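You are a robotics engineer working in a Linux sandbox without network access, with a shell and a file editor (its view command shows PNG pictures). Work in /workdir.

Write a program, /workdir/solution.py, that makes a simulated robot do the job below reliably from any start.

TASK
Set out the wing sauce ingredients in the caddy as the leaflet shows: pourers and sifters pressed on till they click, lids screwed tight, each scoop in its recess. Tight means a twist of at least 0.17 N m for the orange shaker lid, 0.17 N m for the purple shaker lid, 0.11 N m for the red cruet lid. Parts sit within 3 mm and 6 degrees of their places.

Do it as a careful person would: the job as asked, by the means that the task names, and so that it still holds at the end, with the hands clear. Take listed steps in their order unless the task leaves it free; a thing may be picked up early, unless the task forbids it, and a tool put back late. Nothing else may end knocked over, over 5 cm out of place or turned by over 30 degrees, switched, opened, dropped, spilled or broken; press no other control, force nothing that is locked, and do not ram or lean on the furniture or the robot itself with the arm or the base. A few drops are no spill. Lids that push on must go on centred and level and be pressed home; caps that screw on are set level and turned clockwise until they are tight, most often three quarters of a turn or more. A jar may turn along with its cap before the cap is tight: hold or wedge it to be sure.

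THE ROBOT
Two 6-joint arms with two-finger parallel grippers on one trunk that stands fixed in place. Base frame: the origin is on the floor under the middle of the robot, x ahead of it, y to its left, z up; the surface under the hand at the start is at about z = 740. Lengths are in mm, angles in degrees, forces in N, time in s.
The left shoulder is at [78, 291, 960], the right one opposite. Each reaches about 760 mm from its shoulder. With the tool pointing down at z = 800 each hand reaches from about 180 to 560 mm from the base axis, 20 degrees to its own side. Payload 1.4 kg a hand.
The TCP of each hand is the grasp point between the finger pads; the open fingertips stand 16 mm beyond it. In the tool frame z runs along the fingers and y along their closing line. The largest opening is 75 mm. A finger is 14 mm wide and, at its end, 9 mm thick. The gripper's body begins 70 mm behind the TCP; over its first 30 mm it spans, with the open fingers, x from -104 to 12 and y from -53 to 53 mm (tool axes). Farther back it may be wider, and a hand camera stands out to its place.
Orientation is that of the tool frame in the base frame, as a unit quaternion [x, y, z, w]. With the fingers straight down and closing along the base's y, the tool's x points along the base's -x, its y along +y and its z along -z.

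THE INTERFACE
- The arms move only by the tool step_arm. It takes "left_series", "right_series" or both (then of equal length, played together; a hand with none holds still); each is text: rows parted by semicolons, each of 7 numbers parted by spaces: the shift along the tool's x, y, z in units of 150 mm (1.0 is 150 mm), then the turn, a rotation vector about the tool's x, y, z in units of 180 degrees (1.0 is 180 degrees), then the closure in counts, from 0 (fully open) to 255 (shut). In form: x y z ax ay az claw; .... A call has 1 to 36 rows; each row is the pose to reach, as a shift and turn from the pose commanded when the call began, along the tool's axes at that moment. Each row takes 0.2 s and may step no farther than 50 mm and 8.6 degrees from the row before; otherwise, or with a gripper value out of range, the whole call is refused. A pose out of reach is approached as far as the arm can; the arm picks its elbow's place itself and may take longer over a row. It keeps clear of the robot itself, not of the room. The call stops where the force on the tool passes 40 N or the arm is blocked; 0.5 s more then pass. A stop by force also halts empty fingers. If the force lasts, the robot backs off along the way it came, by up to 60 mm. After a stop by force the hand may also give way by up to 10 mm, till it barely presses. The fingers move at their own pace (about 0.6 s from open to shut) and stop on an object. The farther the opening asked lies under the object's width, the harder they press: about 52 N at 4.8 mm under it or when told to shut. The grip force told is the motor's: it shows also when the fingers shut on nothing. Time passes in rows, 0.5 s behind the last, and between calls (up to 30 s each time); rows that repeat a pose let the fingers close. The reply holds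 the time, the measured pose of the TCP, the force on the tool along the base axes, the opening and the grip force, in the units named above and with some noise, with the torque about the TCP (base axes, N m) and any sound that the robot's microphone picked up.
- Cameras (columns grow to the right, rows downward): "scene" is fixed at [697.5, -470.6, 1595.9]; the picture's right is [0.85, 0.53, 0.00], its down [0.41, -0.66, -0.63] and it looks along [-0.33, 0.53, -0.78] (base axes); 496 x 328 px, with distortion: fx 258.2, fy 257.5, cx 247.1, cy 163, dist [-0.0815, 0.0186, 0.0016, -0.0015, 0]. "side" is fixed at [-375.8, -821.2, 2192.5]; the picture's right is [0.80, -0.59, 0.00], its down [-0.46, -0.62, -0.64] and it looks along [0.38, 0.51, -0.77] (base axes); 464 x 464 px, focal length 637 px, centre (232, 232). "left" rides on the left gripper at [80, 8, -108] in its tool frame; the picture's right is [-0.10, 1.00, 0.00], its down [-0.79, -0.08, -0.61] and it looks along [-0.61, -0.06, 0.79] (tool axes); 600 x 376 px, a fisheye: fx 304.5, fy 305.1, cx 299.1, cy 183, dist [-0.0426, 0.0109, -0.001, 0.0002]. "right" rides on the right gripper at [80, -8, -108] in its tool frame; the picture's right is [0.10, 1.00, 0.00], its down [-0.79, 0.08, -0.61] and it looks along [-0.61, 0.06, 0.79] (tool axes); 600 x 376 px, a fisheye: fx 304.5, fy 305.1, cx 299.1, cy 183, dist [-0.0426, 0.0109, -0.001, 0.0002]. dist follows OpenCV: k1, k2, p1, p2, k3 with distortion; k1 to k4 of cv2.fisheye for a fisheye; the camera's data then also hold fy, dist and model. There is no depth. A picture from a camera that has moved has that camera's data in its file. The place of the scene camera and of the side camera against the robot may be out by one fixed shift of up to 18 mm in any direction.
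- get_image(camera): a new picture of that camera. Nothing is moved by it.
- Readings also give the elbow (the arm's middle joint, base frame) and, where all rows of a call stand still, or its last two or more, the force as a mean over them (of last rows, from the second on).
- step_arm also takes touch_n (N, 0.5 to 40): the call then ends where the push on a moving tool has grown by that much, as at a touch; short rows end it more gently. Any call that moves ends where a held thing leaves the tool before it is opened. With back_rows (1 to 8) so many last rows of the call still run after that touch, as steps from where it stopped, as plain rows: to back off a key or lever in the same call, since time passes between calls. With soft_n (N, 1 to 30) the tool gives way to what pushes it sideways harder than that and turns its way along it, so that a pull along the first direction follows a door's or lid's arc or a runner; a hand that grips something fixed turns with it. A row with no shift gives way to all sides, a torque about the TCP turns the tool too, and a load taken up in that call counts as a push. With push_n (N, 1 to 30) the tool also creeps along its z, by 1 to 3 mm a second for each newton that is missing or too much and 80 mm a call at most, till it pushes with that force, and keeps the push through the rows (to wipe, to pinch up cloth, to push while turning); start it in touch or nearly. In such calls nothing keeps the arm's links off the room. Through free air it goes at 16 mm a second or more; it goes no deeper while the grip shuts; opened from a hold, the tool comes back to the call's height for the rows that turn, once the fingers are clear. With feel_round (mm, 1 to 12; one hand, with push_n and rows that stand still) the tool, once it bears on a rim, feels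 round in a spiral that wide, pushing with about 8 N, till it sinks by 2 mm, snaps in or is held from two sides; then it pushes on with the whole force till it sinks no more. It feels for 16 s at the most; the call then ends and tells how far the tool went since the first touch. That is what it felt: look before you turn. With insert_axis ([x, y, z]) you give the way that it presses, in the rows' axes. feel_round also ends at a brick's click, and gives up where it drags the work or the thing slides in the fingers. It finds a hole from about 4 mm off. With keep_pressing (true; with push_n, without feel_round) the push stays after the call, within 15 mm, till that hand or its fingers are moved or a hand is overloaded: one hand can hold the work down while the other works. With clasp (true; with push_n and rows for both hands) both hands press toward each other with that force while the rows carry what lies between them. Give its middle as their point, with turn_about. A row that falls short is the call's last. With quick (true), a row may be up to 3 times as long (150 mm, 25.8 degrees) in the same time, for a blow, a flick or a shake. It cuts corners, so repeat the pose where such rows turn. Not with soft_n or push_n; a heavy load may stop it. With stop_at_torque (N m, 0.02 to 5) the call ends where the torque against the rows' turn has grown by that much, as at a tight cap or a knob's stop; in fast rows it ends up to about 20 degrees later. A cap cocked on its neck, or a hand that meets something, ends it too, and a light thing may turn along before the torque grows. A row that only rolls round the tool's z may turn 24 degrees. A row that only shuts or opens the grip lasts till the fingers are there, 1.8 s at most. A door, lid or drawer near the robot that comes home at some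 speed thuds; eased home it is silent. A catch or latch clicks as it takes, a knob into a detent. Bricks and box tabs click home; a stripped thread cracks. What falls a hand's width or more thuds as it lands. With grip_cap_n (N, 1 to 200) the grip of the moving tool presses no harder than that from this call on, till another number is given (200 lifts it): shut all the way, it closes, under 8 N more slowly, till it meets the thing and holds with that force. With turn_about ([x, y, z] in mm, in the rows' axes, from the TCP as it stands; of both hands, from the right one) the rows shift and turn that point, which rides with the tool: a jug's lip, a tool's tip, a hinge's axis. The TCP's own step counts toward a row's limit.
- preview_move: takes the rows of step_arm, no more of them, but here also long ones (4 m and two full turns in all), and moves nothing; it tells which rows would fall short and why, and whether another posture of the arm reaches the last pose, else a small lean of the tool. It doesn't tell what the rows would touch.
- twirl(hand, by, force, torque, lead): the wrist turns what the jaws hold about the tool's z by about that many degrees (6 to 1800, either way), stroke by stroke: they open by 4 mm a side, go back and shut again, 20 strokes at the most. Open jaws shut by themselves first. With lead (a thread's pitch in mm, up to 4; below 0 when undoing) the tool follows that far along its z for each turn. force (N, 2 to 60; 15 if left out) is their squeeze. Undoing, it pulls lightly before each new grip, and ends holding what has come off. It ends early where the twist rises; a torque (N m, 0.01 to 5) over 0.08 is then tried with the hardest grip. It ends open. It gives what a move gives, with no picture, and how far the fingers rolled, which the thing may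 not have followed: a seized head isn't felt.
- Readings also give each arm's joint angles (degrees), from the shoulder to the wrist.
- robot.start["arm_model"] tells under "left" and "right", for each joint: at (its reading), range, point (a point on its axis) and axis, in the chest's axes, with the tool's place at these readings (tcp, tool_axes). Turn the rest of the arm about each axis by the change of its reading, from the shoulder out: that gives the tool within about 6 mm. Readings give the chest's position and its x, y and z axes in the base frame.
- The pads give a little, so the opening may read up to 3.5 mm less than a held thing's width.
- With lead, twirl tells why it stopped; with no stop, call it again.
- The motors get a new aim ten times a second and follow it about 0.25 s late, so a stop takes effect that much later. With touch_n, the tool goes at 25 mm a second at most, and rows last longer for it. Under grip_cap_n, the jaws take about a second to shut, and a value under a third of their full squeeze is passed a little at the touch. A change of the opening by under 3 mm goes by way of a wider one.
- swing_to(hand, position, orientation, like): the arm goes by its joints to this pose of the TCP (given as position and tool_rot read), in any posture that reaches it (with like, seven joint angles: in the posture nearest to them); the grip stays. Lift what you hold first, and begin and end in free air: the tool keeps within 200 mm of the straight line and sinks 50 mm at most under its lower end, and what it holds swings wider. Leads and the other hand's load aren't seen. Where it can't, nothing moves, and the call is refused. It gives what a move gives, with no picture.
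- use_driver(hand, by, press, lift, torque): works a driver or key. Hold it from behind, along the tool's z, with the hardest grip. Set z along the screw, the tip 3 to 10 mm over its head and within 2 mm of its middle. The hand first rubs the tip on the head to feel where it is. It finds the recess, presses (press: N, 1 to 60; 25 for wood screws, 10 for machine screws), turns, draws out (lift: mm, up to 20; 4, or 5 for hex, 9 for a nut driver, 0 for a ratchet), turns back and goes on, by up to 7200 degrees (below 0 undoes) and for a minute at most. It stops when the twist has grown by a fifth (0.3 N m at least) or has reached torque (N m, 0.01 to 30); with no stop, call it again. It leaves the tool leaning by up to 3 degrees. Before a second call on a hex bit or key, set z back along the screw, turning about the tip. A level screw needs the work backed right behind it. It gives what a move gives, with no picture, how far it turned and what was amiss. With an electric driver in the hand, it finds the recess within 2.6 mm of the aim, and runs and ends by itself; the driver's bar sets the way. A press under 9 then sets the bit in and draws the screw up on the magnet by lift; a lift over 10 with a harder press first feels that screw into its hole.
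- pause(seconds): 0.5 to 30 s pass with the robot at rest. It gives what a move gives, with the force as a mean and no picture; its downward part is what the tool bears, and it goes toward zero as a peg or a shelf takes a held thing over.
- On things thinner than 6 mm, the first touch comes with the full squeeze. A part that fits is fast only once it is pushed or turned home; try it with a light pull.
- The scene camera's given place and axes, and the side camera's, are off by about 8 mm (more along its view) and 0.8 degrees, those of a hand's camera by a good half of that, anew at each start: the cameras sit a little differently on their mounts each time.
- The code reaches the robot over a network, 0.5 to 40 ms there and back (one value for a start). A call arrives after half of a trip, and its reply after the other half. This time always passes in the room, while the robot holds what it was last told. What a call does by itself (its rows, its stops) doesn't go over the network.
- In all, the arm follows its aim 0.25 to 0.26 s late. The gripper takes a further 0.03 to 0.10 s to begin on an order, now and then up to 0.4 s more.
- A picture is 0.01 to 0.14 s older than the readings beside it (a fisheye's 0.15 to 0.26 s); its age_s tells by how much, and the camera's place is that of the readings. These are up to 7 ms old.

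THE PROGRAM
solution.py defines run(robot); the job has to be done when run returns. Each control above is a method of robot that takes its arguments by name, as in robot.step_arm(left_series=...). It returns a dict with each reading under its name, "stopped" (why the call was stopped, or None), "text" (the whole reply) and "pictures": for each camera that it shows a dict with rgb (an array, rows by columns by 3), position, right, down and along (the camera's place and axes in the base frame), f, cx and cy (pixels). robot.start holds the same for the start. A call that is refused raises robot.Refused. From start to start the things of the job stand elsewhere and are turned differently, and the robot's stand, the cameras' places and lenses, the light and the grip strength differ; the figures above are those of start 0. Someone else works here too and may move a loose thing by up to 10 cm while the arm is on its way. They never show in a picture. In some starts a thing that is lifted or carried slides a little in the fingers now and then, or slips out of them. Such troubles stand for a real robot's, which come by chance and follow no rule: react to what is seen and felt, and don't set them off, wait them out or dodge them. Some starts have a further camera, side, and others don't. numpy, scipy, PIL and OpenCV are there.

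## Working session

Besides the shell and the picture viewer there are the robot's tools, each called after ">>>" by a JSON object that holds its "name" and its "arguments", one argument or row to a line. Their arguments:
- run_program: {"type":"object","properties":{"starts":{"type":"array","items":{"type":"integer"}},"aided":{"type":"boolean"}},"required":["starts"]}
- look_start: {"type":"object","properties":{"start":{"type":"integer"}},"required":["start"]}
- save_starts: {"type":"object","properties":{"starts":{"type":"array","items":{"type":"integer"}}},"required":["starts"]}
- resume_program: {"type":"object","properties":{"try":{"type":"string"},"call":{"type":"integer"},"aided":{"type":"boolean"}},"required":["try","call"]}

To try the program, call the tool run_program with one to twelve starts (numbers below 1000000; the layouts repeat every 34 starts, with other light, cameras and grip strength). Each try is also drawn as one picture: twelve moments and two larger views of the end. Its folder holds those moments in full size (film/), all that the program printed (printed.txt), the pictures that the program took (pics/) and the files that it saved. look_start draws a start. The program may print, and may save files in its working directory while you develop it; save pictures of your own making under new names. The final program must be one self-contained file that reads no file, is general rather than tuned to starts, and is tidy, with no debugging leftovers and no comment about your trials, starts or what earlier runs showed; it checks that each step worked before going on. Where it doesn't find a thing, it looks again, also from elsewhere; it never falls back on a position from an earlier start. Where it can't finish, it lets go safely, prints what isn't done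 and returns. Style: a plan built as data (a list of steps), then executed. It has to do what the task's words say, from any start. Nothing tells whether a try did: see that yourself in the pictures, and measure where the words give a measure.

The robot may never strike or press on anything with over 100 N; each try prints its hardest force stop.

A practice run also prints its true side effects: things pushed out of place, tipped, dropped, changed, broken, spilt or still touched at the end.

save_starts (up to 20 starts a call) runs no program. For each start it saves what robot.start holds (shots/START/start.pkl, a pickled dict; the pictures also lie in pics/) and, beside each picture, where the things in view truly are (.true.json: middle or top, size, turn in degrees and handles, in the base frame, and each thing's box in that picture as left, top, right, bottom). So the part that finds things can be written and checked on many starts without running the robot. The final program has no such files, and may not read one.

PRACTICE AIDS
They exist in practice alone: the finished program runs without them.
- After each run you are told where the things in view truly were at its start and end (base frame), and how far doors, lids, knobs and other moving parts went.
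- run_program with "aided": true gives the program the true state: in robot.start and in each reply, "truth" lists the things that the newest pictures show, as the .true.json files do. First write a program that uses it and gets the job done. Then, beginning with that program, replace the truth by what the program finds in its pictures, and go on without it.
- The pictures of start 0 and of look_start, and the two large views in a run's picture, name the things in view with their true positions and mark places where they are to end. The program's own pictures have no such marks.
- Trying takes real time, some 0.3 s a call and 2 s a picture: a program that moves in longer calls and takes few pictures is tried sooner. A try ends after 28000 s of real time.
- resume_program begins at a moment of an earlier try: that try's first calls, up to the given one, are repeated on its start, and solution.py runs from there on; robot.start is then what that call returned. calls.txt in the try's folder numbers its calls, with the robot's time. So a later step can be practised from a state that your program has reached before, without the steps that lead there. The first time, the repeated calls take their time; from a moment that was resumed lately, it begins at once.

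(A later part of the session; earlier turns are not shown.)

```bash
cd /workdir; cat dev/xf.py dev/x_common.py; cat dev/d.py; cat f.sh; cat dev/cfg.json; cat tools/sub.py
```

```text
import json,traceback,contextlib
R=None; CREW=None
def short(n): return n.replace('half ','h').replace('tablespoon','TB').replace('teaspoon','ts').replace(' scoop','').split()[0]
def N(): return R.base+len(R.log)
def say(*a): print(N(),*a,flush=True)
def tcaddy():
    c=R.truth.get('bamboo caddy'); return None if c is None else pose(rz(c['yaw']),[*c['centre'][:2],740])
def tin(n):
    """true frame in the caddy"""
    t=R.truth.get(n)
    if t is None or tcaddy() is None: return None
    F=inverse(tcaddy())@pose(rz(t['yaw']),[*t['centre'][:2],t['centre'][2]-t['size'][2]/2])
    return F@shift(0,t['size'][1]/2-t['size'][0]/2,0) if 'scoop' in n else F
def tstr(n):
    F=tin(n); return 'no truth' if F is None else f"true {F[:3,3].round(1)} yaw {yaw_of(F):.0f} tilt {R.truth[n]['tilt']}"
def hook(owner,name):
    def deco(f):
        old=owner[name] if isinstance(owner,dict) else getattr(owner,name)
        new=lambda *a,**k: f(old,*a,**k)
        if isinstance(owner,dict): owner[name]=new
        else: setattr(owner,name,new)
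    return deco
G=globals()
@hook(Track,'see')
def _(old,s,shot,base,hidden,doubt=None):
    before=s.frame; ok=old(s,shot,base,hidden,doubt); ch=twist(inverse(before)@s.frame); F=inverse(CREW.room.caddy)@base@s.frame; T=tin(s.kind.name)
    shot.rec['fits'].append((s.kind.name,inverse(shot.camera)@base@s.frame,s.support,s.shown,ok,inverse(shot.camera)@base@before,R.truth.get(s.kind.name)))
    if doubt is not None or not ok or s.kind.name in CREW.room.seated:
        say(f'   see {short(s.kind.name)} {"ok" if ok else "NO"} sup {s.support:.2f} seen {s.shown:.2f} ch {ch.round(1)} lean {lean_of(F):.1f}',('' if T is None else f'err {(F-T)[:3,3].round(1)}'))
    return ok
@hook(Crew,'see_caddy')
def _(old,s,shot,hidden=None):
    b=inverse(shot.camera)@s.room.caddy; fit=old(s,shot,hidden)
    if fit is not None: shot.rec['fits'].append(('caddy',fit.frame,fit.support,fit.seen,True,b,R.truth.get('bamboo caddy'))); shot.rec['camera']=shot.camera
    if s.surveyed:
        d=twist(inverse(s.room.caddy)@shot.camera@b) if fit else 0
        say('   caddy',('--' if fit is None else f'sup {fit.support:.2f} seen {fit.seen:.2f} surprise {fit.surprise:.1f} d {d.round(1)}'))
    return fit
@hook(G,'take')
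def _(old,crew,name,hand,leaving):
    say('take',short(name),hand); r=old(crew,name,hand,leaving); a=crew.arm
    say('  taken stance',stance_of(hand,a.tool).round(0),'open',a.opening,'in hand',crew.held.frame[:3,3].round(1),'F',a.force.round(1),tstr(name)); return r
@hook(G,'close_on')
def _(old,crew,track,tool_at,rise,width):
    try: return old(crew,track,tool_at,rise,width)
    finally: a=crew.arm; say('  closed off',(apply(a.tool,GRIP_POINT)-apply(tool_at(track.frame),GRIP_POINT)).round(1),'opening',a.opening,'/',width,'F',a.force.round(1))
def _pl(name):
    @hook(Placing,name)
    def _(old,s,*a):
        try: return old(s,*a)
        finally: say(f'  {name} off {s.offset.round(1)} push {s.arm.push:.1f} heard {s.arm.heard!r} stop {s.arm.stop}',stance_of(s.arm.hand,s.arm.tool)[3:].round(0) if name=='approach' else '',tstr(s.held.kind.name))
for _n in ('approach','descend','press','let_go'): _pl(_n)
@hook(Arm,'stir')
def _(old,a,*b): say('  STIR',b[1:]); return old(a,*b)
@hook(Arm,'bear')
def _(old,a,tool,push,*b,**k):
    r=old(a,tool,push,*b,**k); R.extra.append(('bear',N(),R.tag,a.hand,tool,a.tool,push,a.force,a.moment,a.heard,a.stop,a.opening)); return r
@hook(G,'leave')
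def _(old,crew,step,placing):
    r=old(crew,step,placing); say('  left',r if r is None else r.round(1),tstr(step.name),'seat',placing.seat[:3,3].round(1)); return r
@hook(G,'tighten')
def _(old,crew,step):
    n=len(R.extra); checkpoint(R,'tighten '+step.name,(crew,LEFT))
    try: return old(crew,step)
    finally:
        B=[e for e in R.extra[n:] if isinstance(e,tuple) and e[0]=='bear' and e[6]==2]
        say('  twists',' '.join(f'{heading_of(e[5]):.0f}:{e[8][2]:.2f}' for e in B),tstr(step.name))
@hook(G,'persist')
def _(old,crew,action,step,tries):
    R.tag=step.name; n=N(); t=time.process_time()
    if action is not bring_forward: checkpoint(R,'before '+step.name,(crew,LEFT))
    r=old(crew,action,step,tries)
    if N()>n: say('STEP',action.__name__,step.name,r,N()-n,'calls cpu %.0f'%(time.process_time()-t)); R.save()
    if step.name in CFG.get('stop',()) and action is not bring_forward: raise SystemExit
    return r
@hook(Crew,'survey')
def _(old,s):
    old(s); R.extra.append(('state',s.calibration.state,dict(s.calibration.mount)))
    say('survey',s.calibration.state[-3:].round(0),'trays',len(s.room.trays),'leaf',s.room.leaflet is not None,' '.join(f'{short(n)}:'+('MISSING' if n not in s.room.loose else '?' if tin(n) is None else '%.0f'%norm((inverse(s.room.caddy)@s.room.loose[n]-tin(n))[:2,3])) for n in KINDS),'cpu %.0f'%time.process_time())
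    checkpoint(R,'survey',(s,LEFT))
def watch(o,t):
    n=t['name']; d=np.array(t['centre'])-o['centre']
    if CREW is not None and CREW.held is not None and CREW.held.kind.name==n: return
    if norm(d)>3.5 or abs(t['tilt']-o['tilt'])>4 or (n=='bamboo caddy' and norm(d)>1.5): say('  !! MOVED',short(n),d,'to',t['centre'],'yaw',o['yaw'],t['yaw'],'tilt',o['tilt'],t['tilt'])
@hook(Arm,'send')
def _(old,a,rows):
    if N()>CFG.get('calls',1300): raise SystemExit
    r=old(a,rows); h=CREW and CREW.held
    if h and a is CREW.arm: R.extra.append(('held',N(),h.kind.name,a.tool,h.frame,R.truth.get(h.kind.name),a.opening,CREW.room.caddy))
    if not r: say('  STOP',a.stop,'F',a.force.round(1),stance_of(a.hand,a.tool).round(0))
    return r
CFG=json.load(open('/workdir/dev/cfg.json'))
def run(robot):
    global R,CREW,LEFT
    R=robot=Recorder(robot); R.watch=watch; resumed=robot.start['clock']>1
    try:
        if resumed:
            CREW,LEFT=restore(robot,CFG['ck']); pass
            for a in CREW.arms.values():
                j=a.joints; a.read(robot.start); a.command=a.command+a.joints-j; cover_gripper(a.lens,CREW.calibration.mount[a.hand]); say('resumed',a.hand,(a.joints-j).round(1))
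        else: keep_lens(robot); CREW,LEFT=Crew(robot),list(PLAN)
        with open('dev.txt','w') as f, contextlib.redirect_stdout(f): carry_out(robot,CREW,LEFT)
    except SystemExit: pass
    except Exception: traceback.print_exc(file=sys.stdout)
    finally:
        robot.save()
        for n,F in seats_of(PLAN).items():
            T=tin(n)
            if T is not None and n not in [s.name for s in LEFT]: print(short(n),*(T-F)[:3,3].round().astype(int),'y%.0f'%wrap(yaw_of(T),KINDS[n].period or 1),'t%d'%R.truth[n]['tilt'],end='|')
        print('\n'+''.join(l[:110]+'\n' for l in open('dev.txt').read().splitlines() if l[:1].isalpha() and not l.startswith('CK'))[-700:],end='')
        print('LEFT',[short(s.name) for s in LEFT],'calls',N(),'cpu %.0f'%time.process_time())
import sys,pickle,types,os,time; sys.path.insert(0,'/workdir/dev')
from rec import Recorder
cv2.setNumThreads(1)
_m=types.ModuleType('solmod'); sys.modules['solmod']=_m
_own=Shot.__module__
def _register():
    for k,v in list(globals().items()):
        if isinstance(v,type) and v.__module__ in(_own,'solmod'): v.__module__='solmod'; setattr(_m,k,v)
class _P(pickle.Pickler):
    def persistent_id(s,o): return ("step",o.name,o.stage) if isinstance(o,Step) else "robot" if isinstance(o,Recorder) else ('kind',o.name) if isinstance(o,Kind) else ('lens',o.hand) if isinstance(o,Shot) else None
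def checkpoint(robot,name,state):
    _register(); os.makedirs('ck',exist_ok=True); n=robot.base+len(robot.log)
    with open(f'ck/{n}.pkl','wb') as f: _P(f).dump((state,robot.truth))
    print('CK',n,name)
def restore(robot,path):
    _register(); first=pickle.load(open(os.path.dirname(path)+'/lens.pkl','rb'))
    class U(pickle.Unpickler):
        def persistent_load(s,p):
            if p=='robot': return robot
            if p[0]=="kind": return KINDS[p[1]]
            if p[0]=="step": return replace(next(x for x in PLAN if x.name==p[1]),stage=p[2])
            S=Shot(first[p[1]],p[1]); cover_gripper(S,nominal_mount(p[1])); return S
    state,truth=U(open(path,'rb')).load(); robot.truth={**truth,**robot.truth}; robot.base=int(os.path.basename(path)[:-4]); robot.first=first; keep_lens(robot); return state
def keep_lens(robot):
    os.makedirs('ck',exist_ok=True); pickle.dump(robot.first or {h:robot.start['pictures'][h] for h in SIDE},open('ck/lens.pkl','wb'))
_look=Arm.look
def _dev_look(a):
    S=_look(a); r=a.robot; S.call=r.base+len(r.log); os.makedirs('sh',exist_ok=True)
    cv2.imwrite(f'sh/{S.call}.png',S.rgb[...,::-1].astype(np.uint8),[cv2.IMWRITE_PNG_COMPRESSION,1])
    S.rec=dict(call=S.call,tag=r.tag,hand=S.hand,focal=S.focal,centre=S.centre,dist=S.dist,joints=S.joints,play=S.play,opening=S.opening,camera=S.camera,mount=a.calibration.mount[S.hand],fits=[]); r.extra.append(S.rec); return S
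Arm.look=_dev_look
import sys,pickle,time,glob; sys.path[:0]=['/workdir','/workdir/tools','/workdir/dev']
from lib import *; from mont import mont
np.set_printoptions(precision=2,suppress=True,linewidth=170)
def folder(run,start='*'): return sorted(glob.glob(f'/workdir/runs/{run:03d}_start{start}'))[0]
def records(run,start='*'):
    f=folder(run,start); L=pickle.load(open(f+'/log.pkl','rb'))
    for e in L['extra']:
        if isinstance(e,dict): e['folder']=f
    return L
def mkshot(e):
    C=e['camera']; rgb=cv2.imread(f"{e['folder']}/sh/{e['call']}.png")[...,::-1]
    S=Shot(dict(rgb=rgb,f=e['focal'][0],fy=e['focal'][1],cx=e['centre'][0],cy=e['centre'][1],dist=e['dist'],right=C[:3,0],down=C[:3,1],along=C[:3,2],position=C[:3,3]),e['hand'],e['opening'])
    S.joints,S.play,S.tag,S.rec,S.bamboo=e['joints'],e['play'],e['tag'],e,e.get('bamboo')
    cover_gripper(S,e['mount']); return S
def load(run,start='*',tag=None):
    L=records(run,start); cal=Calibration()
    for e in L['extra']:
        if isinstance(e,tuple) and e[0]=='state': cal.state,cal.mount=e[1],e[2]
    return [mkshot(e) for e in L['extra'] if isinstance(e,dict) and (tag is None or e['tag']==tag)],cal,L
def gam(rgb,g=0.75): return (255*(np.clip(rgb,0,255)/255)**g).astype(np.uint8)
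def crop(S,at,half=45,k=4,edges=None,frame=None,g=0.75):
    """pinhole view toward `at`, upright, +-half mm, k px/mm"""
    eye=S.camera[:3,3]; z=unit(at-eye); x=unit(np.cross(z,UP)+1e-6); y=np.cross(z,x); t=(np.arange(int(2*half*k))+.5)/k-half
    im=gam(sample(S.rgb,S.pixels(at+t[None,:,None]*x+t[:,None,None]*y),cv2.INTER_CUBIC),g)
    if edges is not None:
        P=apply(frame,edges.places)-eye; P=P/(P@z)[:,None]*norm(at-eye)
        for u,v in zip(P@x,P@y): cv2.circle(im,(int((u+half)*k),int((v+half)*k)),1 if k>2.5 else 0,(0,255,0),-1)
    return im
def draw(shot,items,k=1,g=0.8):
    im=cv2.resize(gam(shot.rgb,g),None,fx=k,fy=k,interpolation=cv2.INTER_CUBIC)
    for model,frame,*col in items:
        if frame is None: continue
        for u in shot.project(apply(frame,model(inverse(frame)[:3,3]).places)): cv2.circle(im,(int((u[0]+.5)*k),int((u[1]+.5)*k)),0 if k<2 else 1,col[0] if col else (0,255,0),-1)
    return im
def frames(s,cal):
    from layouts import truth
    T=truth(s%34); c=T['bamboo caddy']; G=cal.caddy@inverse(pose(rz(c['yaw']),[*c['centre'][:2],740])); F={}
    for n,t in T.items():
        if n not in KINDS: continue
        F[n]=G@pose(rz(t['yaw']),[*t['centre'][:2],t['centre'][2]-t['size'][2]/2])
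        if 'scoop' in n: F[n]=F[n]@shift(0,t['size'][1]/2-t['size'][0]/2,0)
    return F
def recs(run,start='*'): return {e['call']:e for e in records(run,start)['extra'] if isinstance(e,dict)}
def showfit(e,name,half=40,k=4,both=True,g=0.6):
    S=mkshot(e); f=[x for x in e['fits'] if x[0]==name][-1]; F=S.camera@f[1]; K=KINDS[name]
    at=apply(F,[0,-35 if K.family=='scoop' else 0,K.top*(0.6 if K.family=='bottle' else .5)]); E=K.edges(inverse(f[1])[:3,3])
    a=crop(S,at,half,k,None,None,g); b=crop(S,at,half,k,E,F,g); cv2.putText(b,f"{e['call']} {f[2]:.2f}",(4,14),0,.5,(255,255,0),1)
    return [a,b] if both else [b]
def save(ims,cols,name='a'):
    h,w=ims[0].shape[:2]; ims=[cv2.resize(i,(w,h)) for i in ims]; ims+=[np.zeros_like(ims[0])]*(-len(ims)%cols)
    cv2.imwrite(f'/workdir/view/{name}.png',np.vstack([np.hstack(ims[i:i+cols]) for i in range(0,len(ims),cols)])[...,::-1])
def true_frame(e,name,caddy=None):
    """true pose (my base frame) of a thing at a record, mapped through the caddy"""
    f=[x for x in e['fits'] if x[0]==name][-1]; t=f[6]
    if t is None: return None
    F=pose(rz(t['yaw']),[*t['centre'][:2],(t['centre'][2]-t['size'][2]/2+t['foot_top_z'][0])/2 if 'foot_top_z' in t else t['centre'][2]-t['size'][2]/2])
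    if 'scoop' in name: F=F@shift(0,t['size'][1]/2-t['size'][0]/2,0)
    return caddy@F
def gauge(run,start='*'):
    L=records(run,start); st=[e for e in L['extra'] if isinstance(e,tuple) and e[0]=='state'][0][1]; c=L['truth']['bamboo caddy']
    return Calibration._caddy(st)@inverse(pose(rz(c['yaw']),[*c['centre'][:2],740])),pose(rz(c['yaw']),[*c['centre'][:2],740])
def load_ck(run,start,call):
    """(crew,left,truth) of a checkpoint, offline"""
    import types,lib
    m=types.ModuleType('solmod'); m.__dict__.update(vars(lib)); sys.modules['solmod']=m; f=folder(run,start); first=pickle.load(open(f+'/ck/lens.pkl','rb'))
    class U(pickle.Unpickler):
        def persistent_load(s,p):
            if p=='robot': return None
            if p[0]=='kind': return KINDS[p[1]]
            if p[0]=='step': return replace(next(x for x in PLAN if x.name==p[1]),stage=p[2])
            S=Shot(first[p[1]],p[1]); cover_gripper(S,nominal_mount(p[1])); return S
    (crew,left),truth=U(open(f'{f}/ck/{call}.pkl','rb')).load(); return crew,left,truth
def last_ck(run,start,call): return max(c for c in (int(x.split('/')[-1][:-4]) for x in glob.glob(folder(run,start)+'/ck/[0-9]*.pkl')) if c<=call)
def tool_at_call(L,crew,hand,c):
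    r=L['log'][c-1][2]; return crew.calibration.tool(hand,joints_for(hand,pose(Rotation.from_quat(r[hand+'_tool_rot']).as_matrix(),r[hand+'_position'])),0),r
def nearest(room,T,opening,skip=(),k=4):
    balls=hand_balls(opening); out=[]
    items=[('floor%d'%i,x) for i,x in enumerate(room.floors())]+[('rim',x) for x in room.rims()]+[('card',room.card()),('step',(room.caddy,CADDY_BLOCKS[1]))]+[(n,(F,b)) for n,F in room.frames(skip).items() for b in KINDS[n].solids]
    for n,(F,b) in items:
        d=b.distance(apply(inverse(F)@T,balls[:,:3]))-balls[:,3]; out.append((round(d.min(),1),n[:12],balls[d.argmin()].round().tolist()))
    return sorted(out)[:k]
#!/bin/bash
# f.sh run start lines
sed -n "$3p" /workdir/runs/$(printf %03d $1)_start$2/dev.txt | grep -v '^CK' | sed -e "s/heard '' stop None//; s/  */ /g; s/\[ /[/g; s/\. / /g; s/\.\]/]/g; s/; the commanded pose is now the measured one//" | cut -c1-${4:-170}; echo
{}
def sub(path,*pairs):
    path='/workdir/'+path; s=open(path).read()
    for a,b in zip(pairs[::2],pairs[1::2]):
        assert s.count(a)==1,(path,a,s.count(a))
        s=s.replace(a,b)
    open(path,'w').write(s)
def between(path,a,b,new):
    path='/workdir/'+path; s=open(path).read(); i=s.index(a); j=s.index(b,i) if b else len(s)
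    open(path,'w').write(s[:i]+new+s[j:])
```

```bash
cd /workdir; sed -n 1,141p src/02_shapes.py
```

```text
# ---------------------------------------------------------------------------- shapes


@dataclass(frozen=True)
class Block:
    """An upright prism with rounded corners; its foot is narrower all round by taper. With a wall, it is hollow."""
    width: float
    depth: float
    corner: float
    low: float
    high: float
    x: float = 0.0
    y: float = 0.0
    taper: float = 0.0
    wall: float = 0.0

    def distance(self, points):
        """Signed distance of points from the block."""
        height = points[..., 2]
        over_x = np.abs(points[..., 0] - self.x) - self.width / 2 + self.corner
        over_y = np.abs(points[..., 1] - self.y) - self.depth / 2 + self.corner
        side = np.hypot(np.maximum(over_x, 0), np.maximum(over_y, 0)) - self.corner
        side += np.minimum(np.maximum(over_x, over_y), 0)
        if self.taper:
            side += self.taper * np.clip((self.high - height) / (self.high - self.low), 0, 1)
        if self.wall:
            side = np.abs(side + self.wall / 2) - self.wall / 2
        level = np.maximum(self.low - height, height - self.high)
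        return np.hypot(np.maximum(side, 0), np.maximum(level, 0)) + np.minimum(np.maximum(side, level), 0)

    def outline(self, count):
        """Points spread evenly round the top face, and their outward normals."""
        a, b = self.width / 2 - self.corner, self.depth / 2 - self.corner
        arc = np.pi / 2 * self.corner + 1e-6
        marks = np.cumsum([0, 2 * b, arc, 2 * a, arc, 2 * b, arc, 2 * a, arc]) + 1e-9 * np.arange(9)
        way = (np.arange(count) + 0.5) / count * marks[-1]
        angle = np.interp(way, marks, np.pi / 2 * np.array([0, 0, 1, 1, 2, 2, 3, 3, 4]))
        normal = np.stack([np.cos(angle), np.sin(angle), 0 * angle], -1)
        core = np.stack([np.interp(way, marks, a * np.array([1, 1, 1, -1, -1, -1, -1, 1, 1])) + self.x,
                         np.interp(way, marks, b * np.array([-1, 1, 1, 1, 1, -1, -1, -1, -1])) + self.y,
                         np.full(count, self.high)], -1)
        return core + self.corner * normal, normal

    def rim(self, count, step=(0, 0, 0), weight=1.0):
        places, normal = self.outline(count)
        return Edges.of(places, np.cross(UP, normal), -normal, step, weight)

    def foot(self, count, eye, step=(0, 0, 0), weight=1.0):
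        """The part of the lower edge that faces the eye."""
        places, normal = self.outline(count)
        places = places - self.taper * normal - (self.high - self.low) * UP
        return Edges.of(places, np.cross(UP, normal), -normal, step, weight)[self.facing(count, eye) > 0]

    def facing(self, count, eye):
        places, normal = self.outline(count)
        return ((eye - places) * (normal - UP * self.taper / (self.high - self.low))).sum(1)

    def limbs(self, count, eye, step=(0, 0, 0), weight=1.0):
        """The upright edges of the silhouette."""
        places, normal = self.outline(120)
        facing = self.facing(120, eye) > 0
        turning = np.flatnonzero(facing != np.roll(facing, 1))
        down = -self.taper * normal[turning] - (self.high - self.low) * UP
        part = np.linspace(0.12, 0.88, count)[:, None, None]
        return Edges.of((places[turning] + part * down).reshape(-1, 3), np.tile(unit(down), (count, 1)),
                        np.tile(-normal[turning], (count, 1)), step, weight)

    def crosses(self, eye, points, margin=0.0, beyond=False):
        """Whether the block lies between the eye and each point (or on the ray behind it)."""
        way = points - eye
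        rise = np.where(np.abs(way[:, 2]) < 1e-6, 1e-6, way[:, 2])
        ends = (np.array([[self.low - margin], [self.high + margin]]) - eye[2]) / rise
        near, far = np.clip(np.sort(ends, 0), *((1, 3) if beyond else (0, 1)))
        part = near + np.linspace(0.02, 0.98, 10)[:, None] * (far - near)
        return (far > near) & (self.distance(eye + part[..., None] * way).min(0) < margin)


def disc(diameter, low, high, **more):
    return Block(diameter, diameter, diameter / 2, low, high, **more)


def square(side, corner, low, high, **more):
    return Block(side, side, corner, low, high, **more)


# The caddy's frame: origin under its middle, x along the row of wells, y toward the wells.
DECK_Z, RIM_Z, STEP_Y, WELL_Y, LABEL_Y, BOWL_Y, FOOT_Y = 18.0, 33.8, 40.0, 74.2, 31.3, -1.8, -95.8
COLUMNS = (-125.9, -63.9, -2.9, 63.1, 129.1)
CADDY_BLOCKS = (Block(324, 220, 0, 0, DECK_Z), Block(324, 70, 0, 0, RIM_Z, y=75))
WELLS = tuple(square(side, corner, 0, RIM_Z, x=x, y=WELL_Y) for x, side, corner in
              zip(COLUMNS, (43.6, 48.7, 43.9, 52.7, 46.8), (21.8, 24.35, 7, 7, 7)))
LABELS = tuple(Block(56.6, 13.8, 0, 0, DECK_Z, x=x, y=LABEL_Y) for x in COLUMNS)
LABEL_STEPS = ((-1, -0.3, 0.5), (-1, -0.2, 0), (-0.5, -1, -0.5), (-1, -0.9, 0.3), (-0.5, -1, -0.5))
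RECESSES = tuple(disc(size, 0, DECK_Z, x=x, y=y) for x, bowl in zip(COLUMNS[1:], (33.4, 24.5, 29.2, 40.8))
                 for size, y in ((bowl, BOWL_Y), (12.0, FOOT_Y)))
DARKER = (-1, -1, -0.6)


def caddy_edges(eye):
    parts = [label.rim(28, step) for label, step in zip(LABELS, LABEL_STEPS)]
    parts += [well.rim(28, DARKER) for well in WELLS]
    parts += [recess.rim(18 if recess.width > 20 else 10, DARKER) for recess in RECESSES]
    deck = CADDY_BLOCKS[0].rim(90, weight=0.5)
    parts += [deck[deck.places[:, 1] < STEP_Y], CADDY_BLOCKS[1].rim(70, weight=0.5)]
    edges = Edges.join(parts)
    return edges[(edges.places[:, 2] > DECK_Z) | ~CADDY_BLOCKS[1].crosses(eye, edges.places, 0.7)]


# A finger's outline in the tool's frame, y counted outward from its pad.
FINGER_FRONT = np.array([[6.5, 2.3, 15.45], [7.05, 6.45, -10.7], [7.5, 23.15, -52.45]])
FINGER_BACK = np.array([[-7.0, 0, 15.5], [-17.7, 0, 3.3], [-52.9, 1.7, -40.0]])
FINGER_ROOT = np.array([[9, 0, -62], [9, 25, -62], [-70, 0, -62], [-70, 25, -62], [-20, 23, -48]])


def on_finger(points, side, opening):
    return (points + [-0.5, opening / 2, -3.4]) * [1, side, 1]


def finger_edges(opening):
    parts = []
    for side in (-1, 1):
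        front, back = on_finger(FINGER_FRONT, side, opening), on_finger(FINGER_BACK, side, opening)
        for line, count, inward in ((front[:2], 12, -side), (front[1:], 14, -side), (back[:2], 5, side),
                                    (back[1:], 17, side)):
            places = line[0] + np.linspace(0.1, 0.8 if inward == side else 0.9, count)[:, None] * (line[1] - line[0])
            parts.append(Edges.of(places, unit(line[1] - line[0]), (0, inward, 0), (-1, -1, -1)))
        tip = on_finger(np.array([[7.0, 0.7, 15.7]]), side, opening)
        parts.append(Edges.of(tip, (0, 1, 0), (0, 0, -1), (-1, -1, -1), 4.0))
    return Edges.join(parts)


def gripper_hulls(opening):
    """Corner points of the convex pieces of the gripper that its camera sees."""
    front, back = FINGER_FRONT, FINGER_BACK
    pieces = [np.vstack([front[:2], back[:2], [[7, 0, 16], [7, 0, -11], [-29, 0, -11]]]),
              np.vstack([front[1:], back[2:], FINGER_ROOT, [[7, 0, -11], [-29, 0, -11]]])]
    hulls = [on_finger(piece, side, opening) for piece in pieces for side in (-1, 1)]
    bar = np.array([[x, y, z] for x in (9, -20) for y in (-40, 25) for z in (-60, -70)])
    body = np.array([[x, y, z] for x in (12, -60) for y in (-54, 54) for z in (-70, -95)])
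    return hulls + [on_finger(bar, -1, opening), body]
```

```bash
cd /workdir; grep -n '' runs/032_start35/dev.txt | awk -F: '$1>0' | grep -n "beige" | head -30 | cut -c1-190; echo; grep -n "^81[0-9]\|^80[0-9]\|^79[0-9]" runs/032_start60/dev.txt | cut -c1-200 | head -30
```

```text
1:1:71 survey [501.  21. -89.] trays 2 leaf True soy:4 vinegar:3 maple:2 ginger:1 garlic:3 blue:1 beige:0 yellow:1 white:1 red:? orange:0 purple:1 hts:1 ts:3 hTB:2 TB:3 cpu 111
131:131:CK 654 before beige pourer
132:132:654 take beige right
134:134:658    see beige ok sup 0.77 seen 0.84 ch [ 0.9 -1.4  0.5  0.  -0.  -0. ] lean 0.0 err [0.8 0.8 1. ]
136:136:beige pourer: no hold is free
137:137:beige pourer: no hand can bring it there
138:138:beige pourer: no hand can bring it there
139:139:beige pourer: no hand can bring it there
140:140:beige pourer: no hand can bring it there
141:141:beige pourer: no hand can bring it there
142:142:beige pourer: no hand can bring it there
143:143:665 STEP press_on beige pourer False 11 calls cpu 131
251:251:840    see beige NO sup 0.00 seen 0.00 ch [0. 0. 0. 0. 0. 0.] lean 0.0 err [-0.1  0.   1.2]

359:800   twists 54:0.00 42:0.04 30:-0.02 18:0.04 6:-0.03 -6:0.03 -14:0.03 54:0.04 42:0.02 30:0.04 18:0.01 6:0.02 -6:0.05 -14:0.03 54:0.03 42:0.03 30:0.03 18:0.03 6:0.00 -6:-0.02 -14:0.00 54:0.03 42:0
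360:800 STEP screw_on red cruet lid True 115 calls cpu 8
362:800 take orange right
363:800   !! MOVED orange [69. 21.  0.] to [792.0, -310.0, 750.0] yaw 50.0 48.0 tilt 0 0
364:803    caddy --
365:803    see orange NO sup 0.40 seen 1.00 ch [0. 0. 0. 0. 0. 0.] lean 0.0 err [ 19.7 -65.9   0. ]
371:817   STOP stopped in row 27 (right hand): the arm was blocked (hand on something outside); the commanded pose is now the measured one F [-3.   1.   0.7] [ 527. -406.  756.  -45.   -2.]
```

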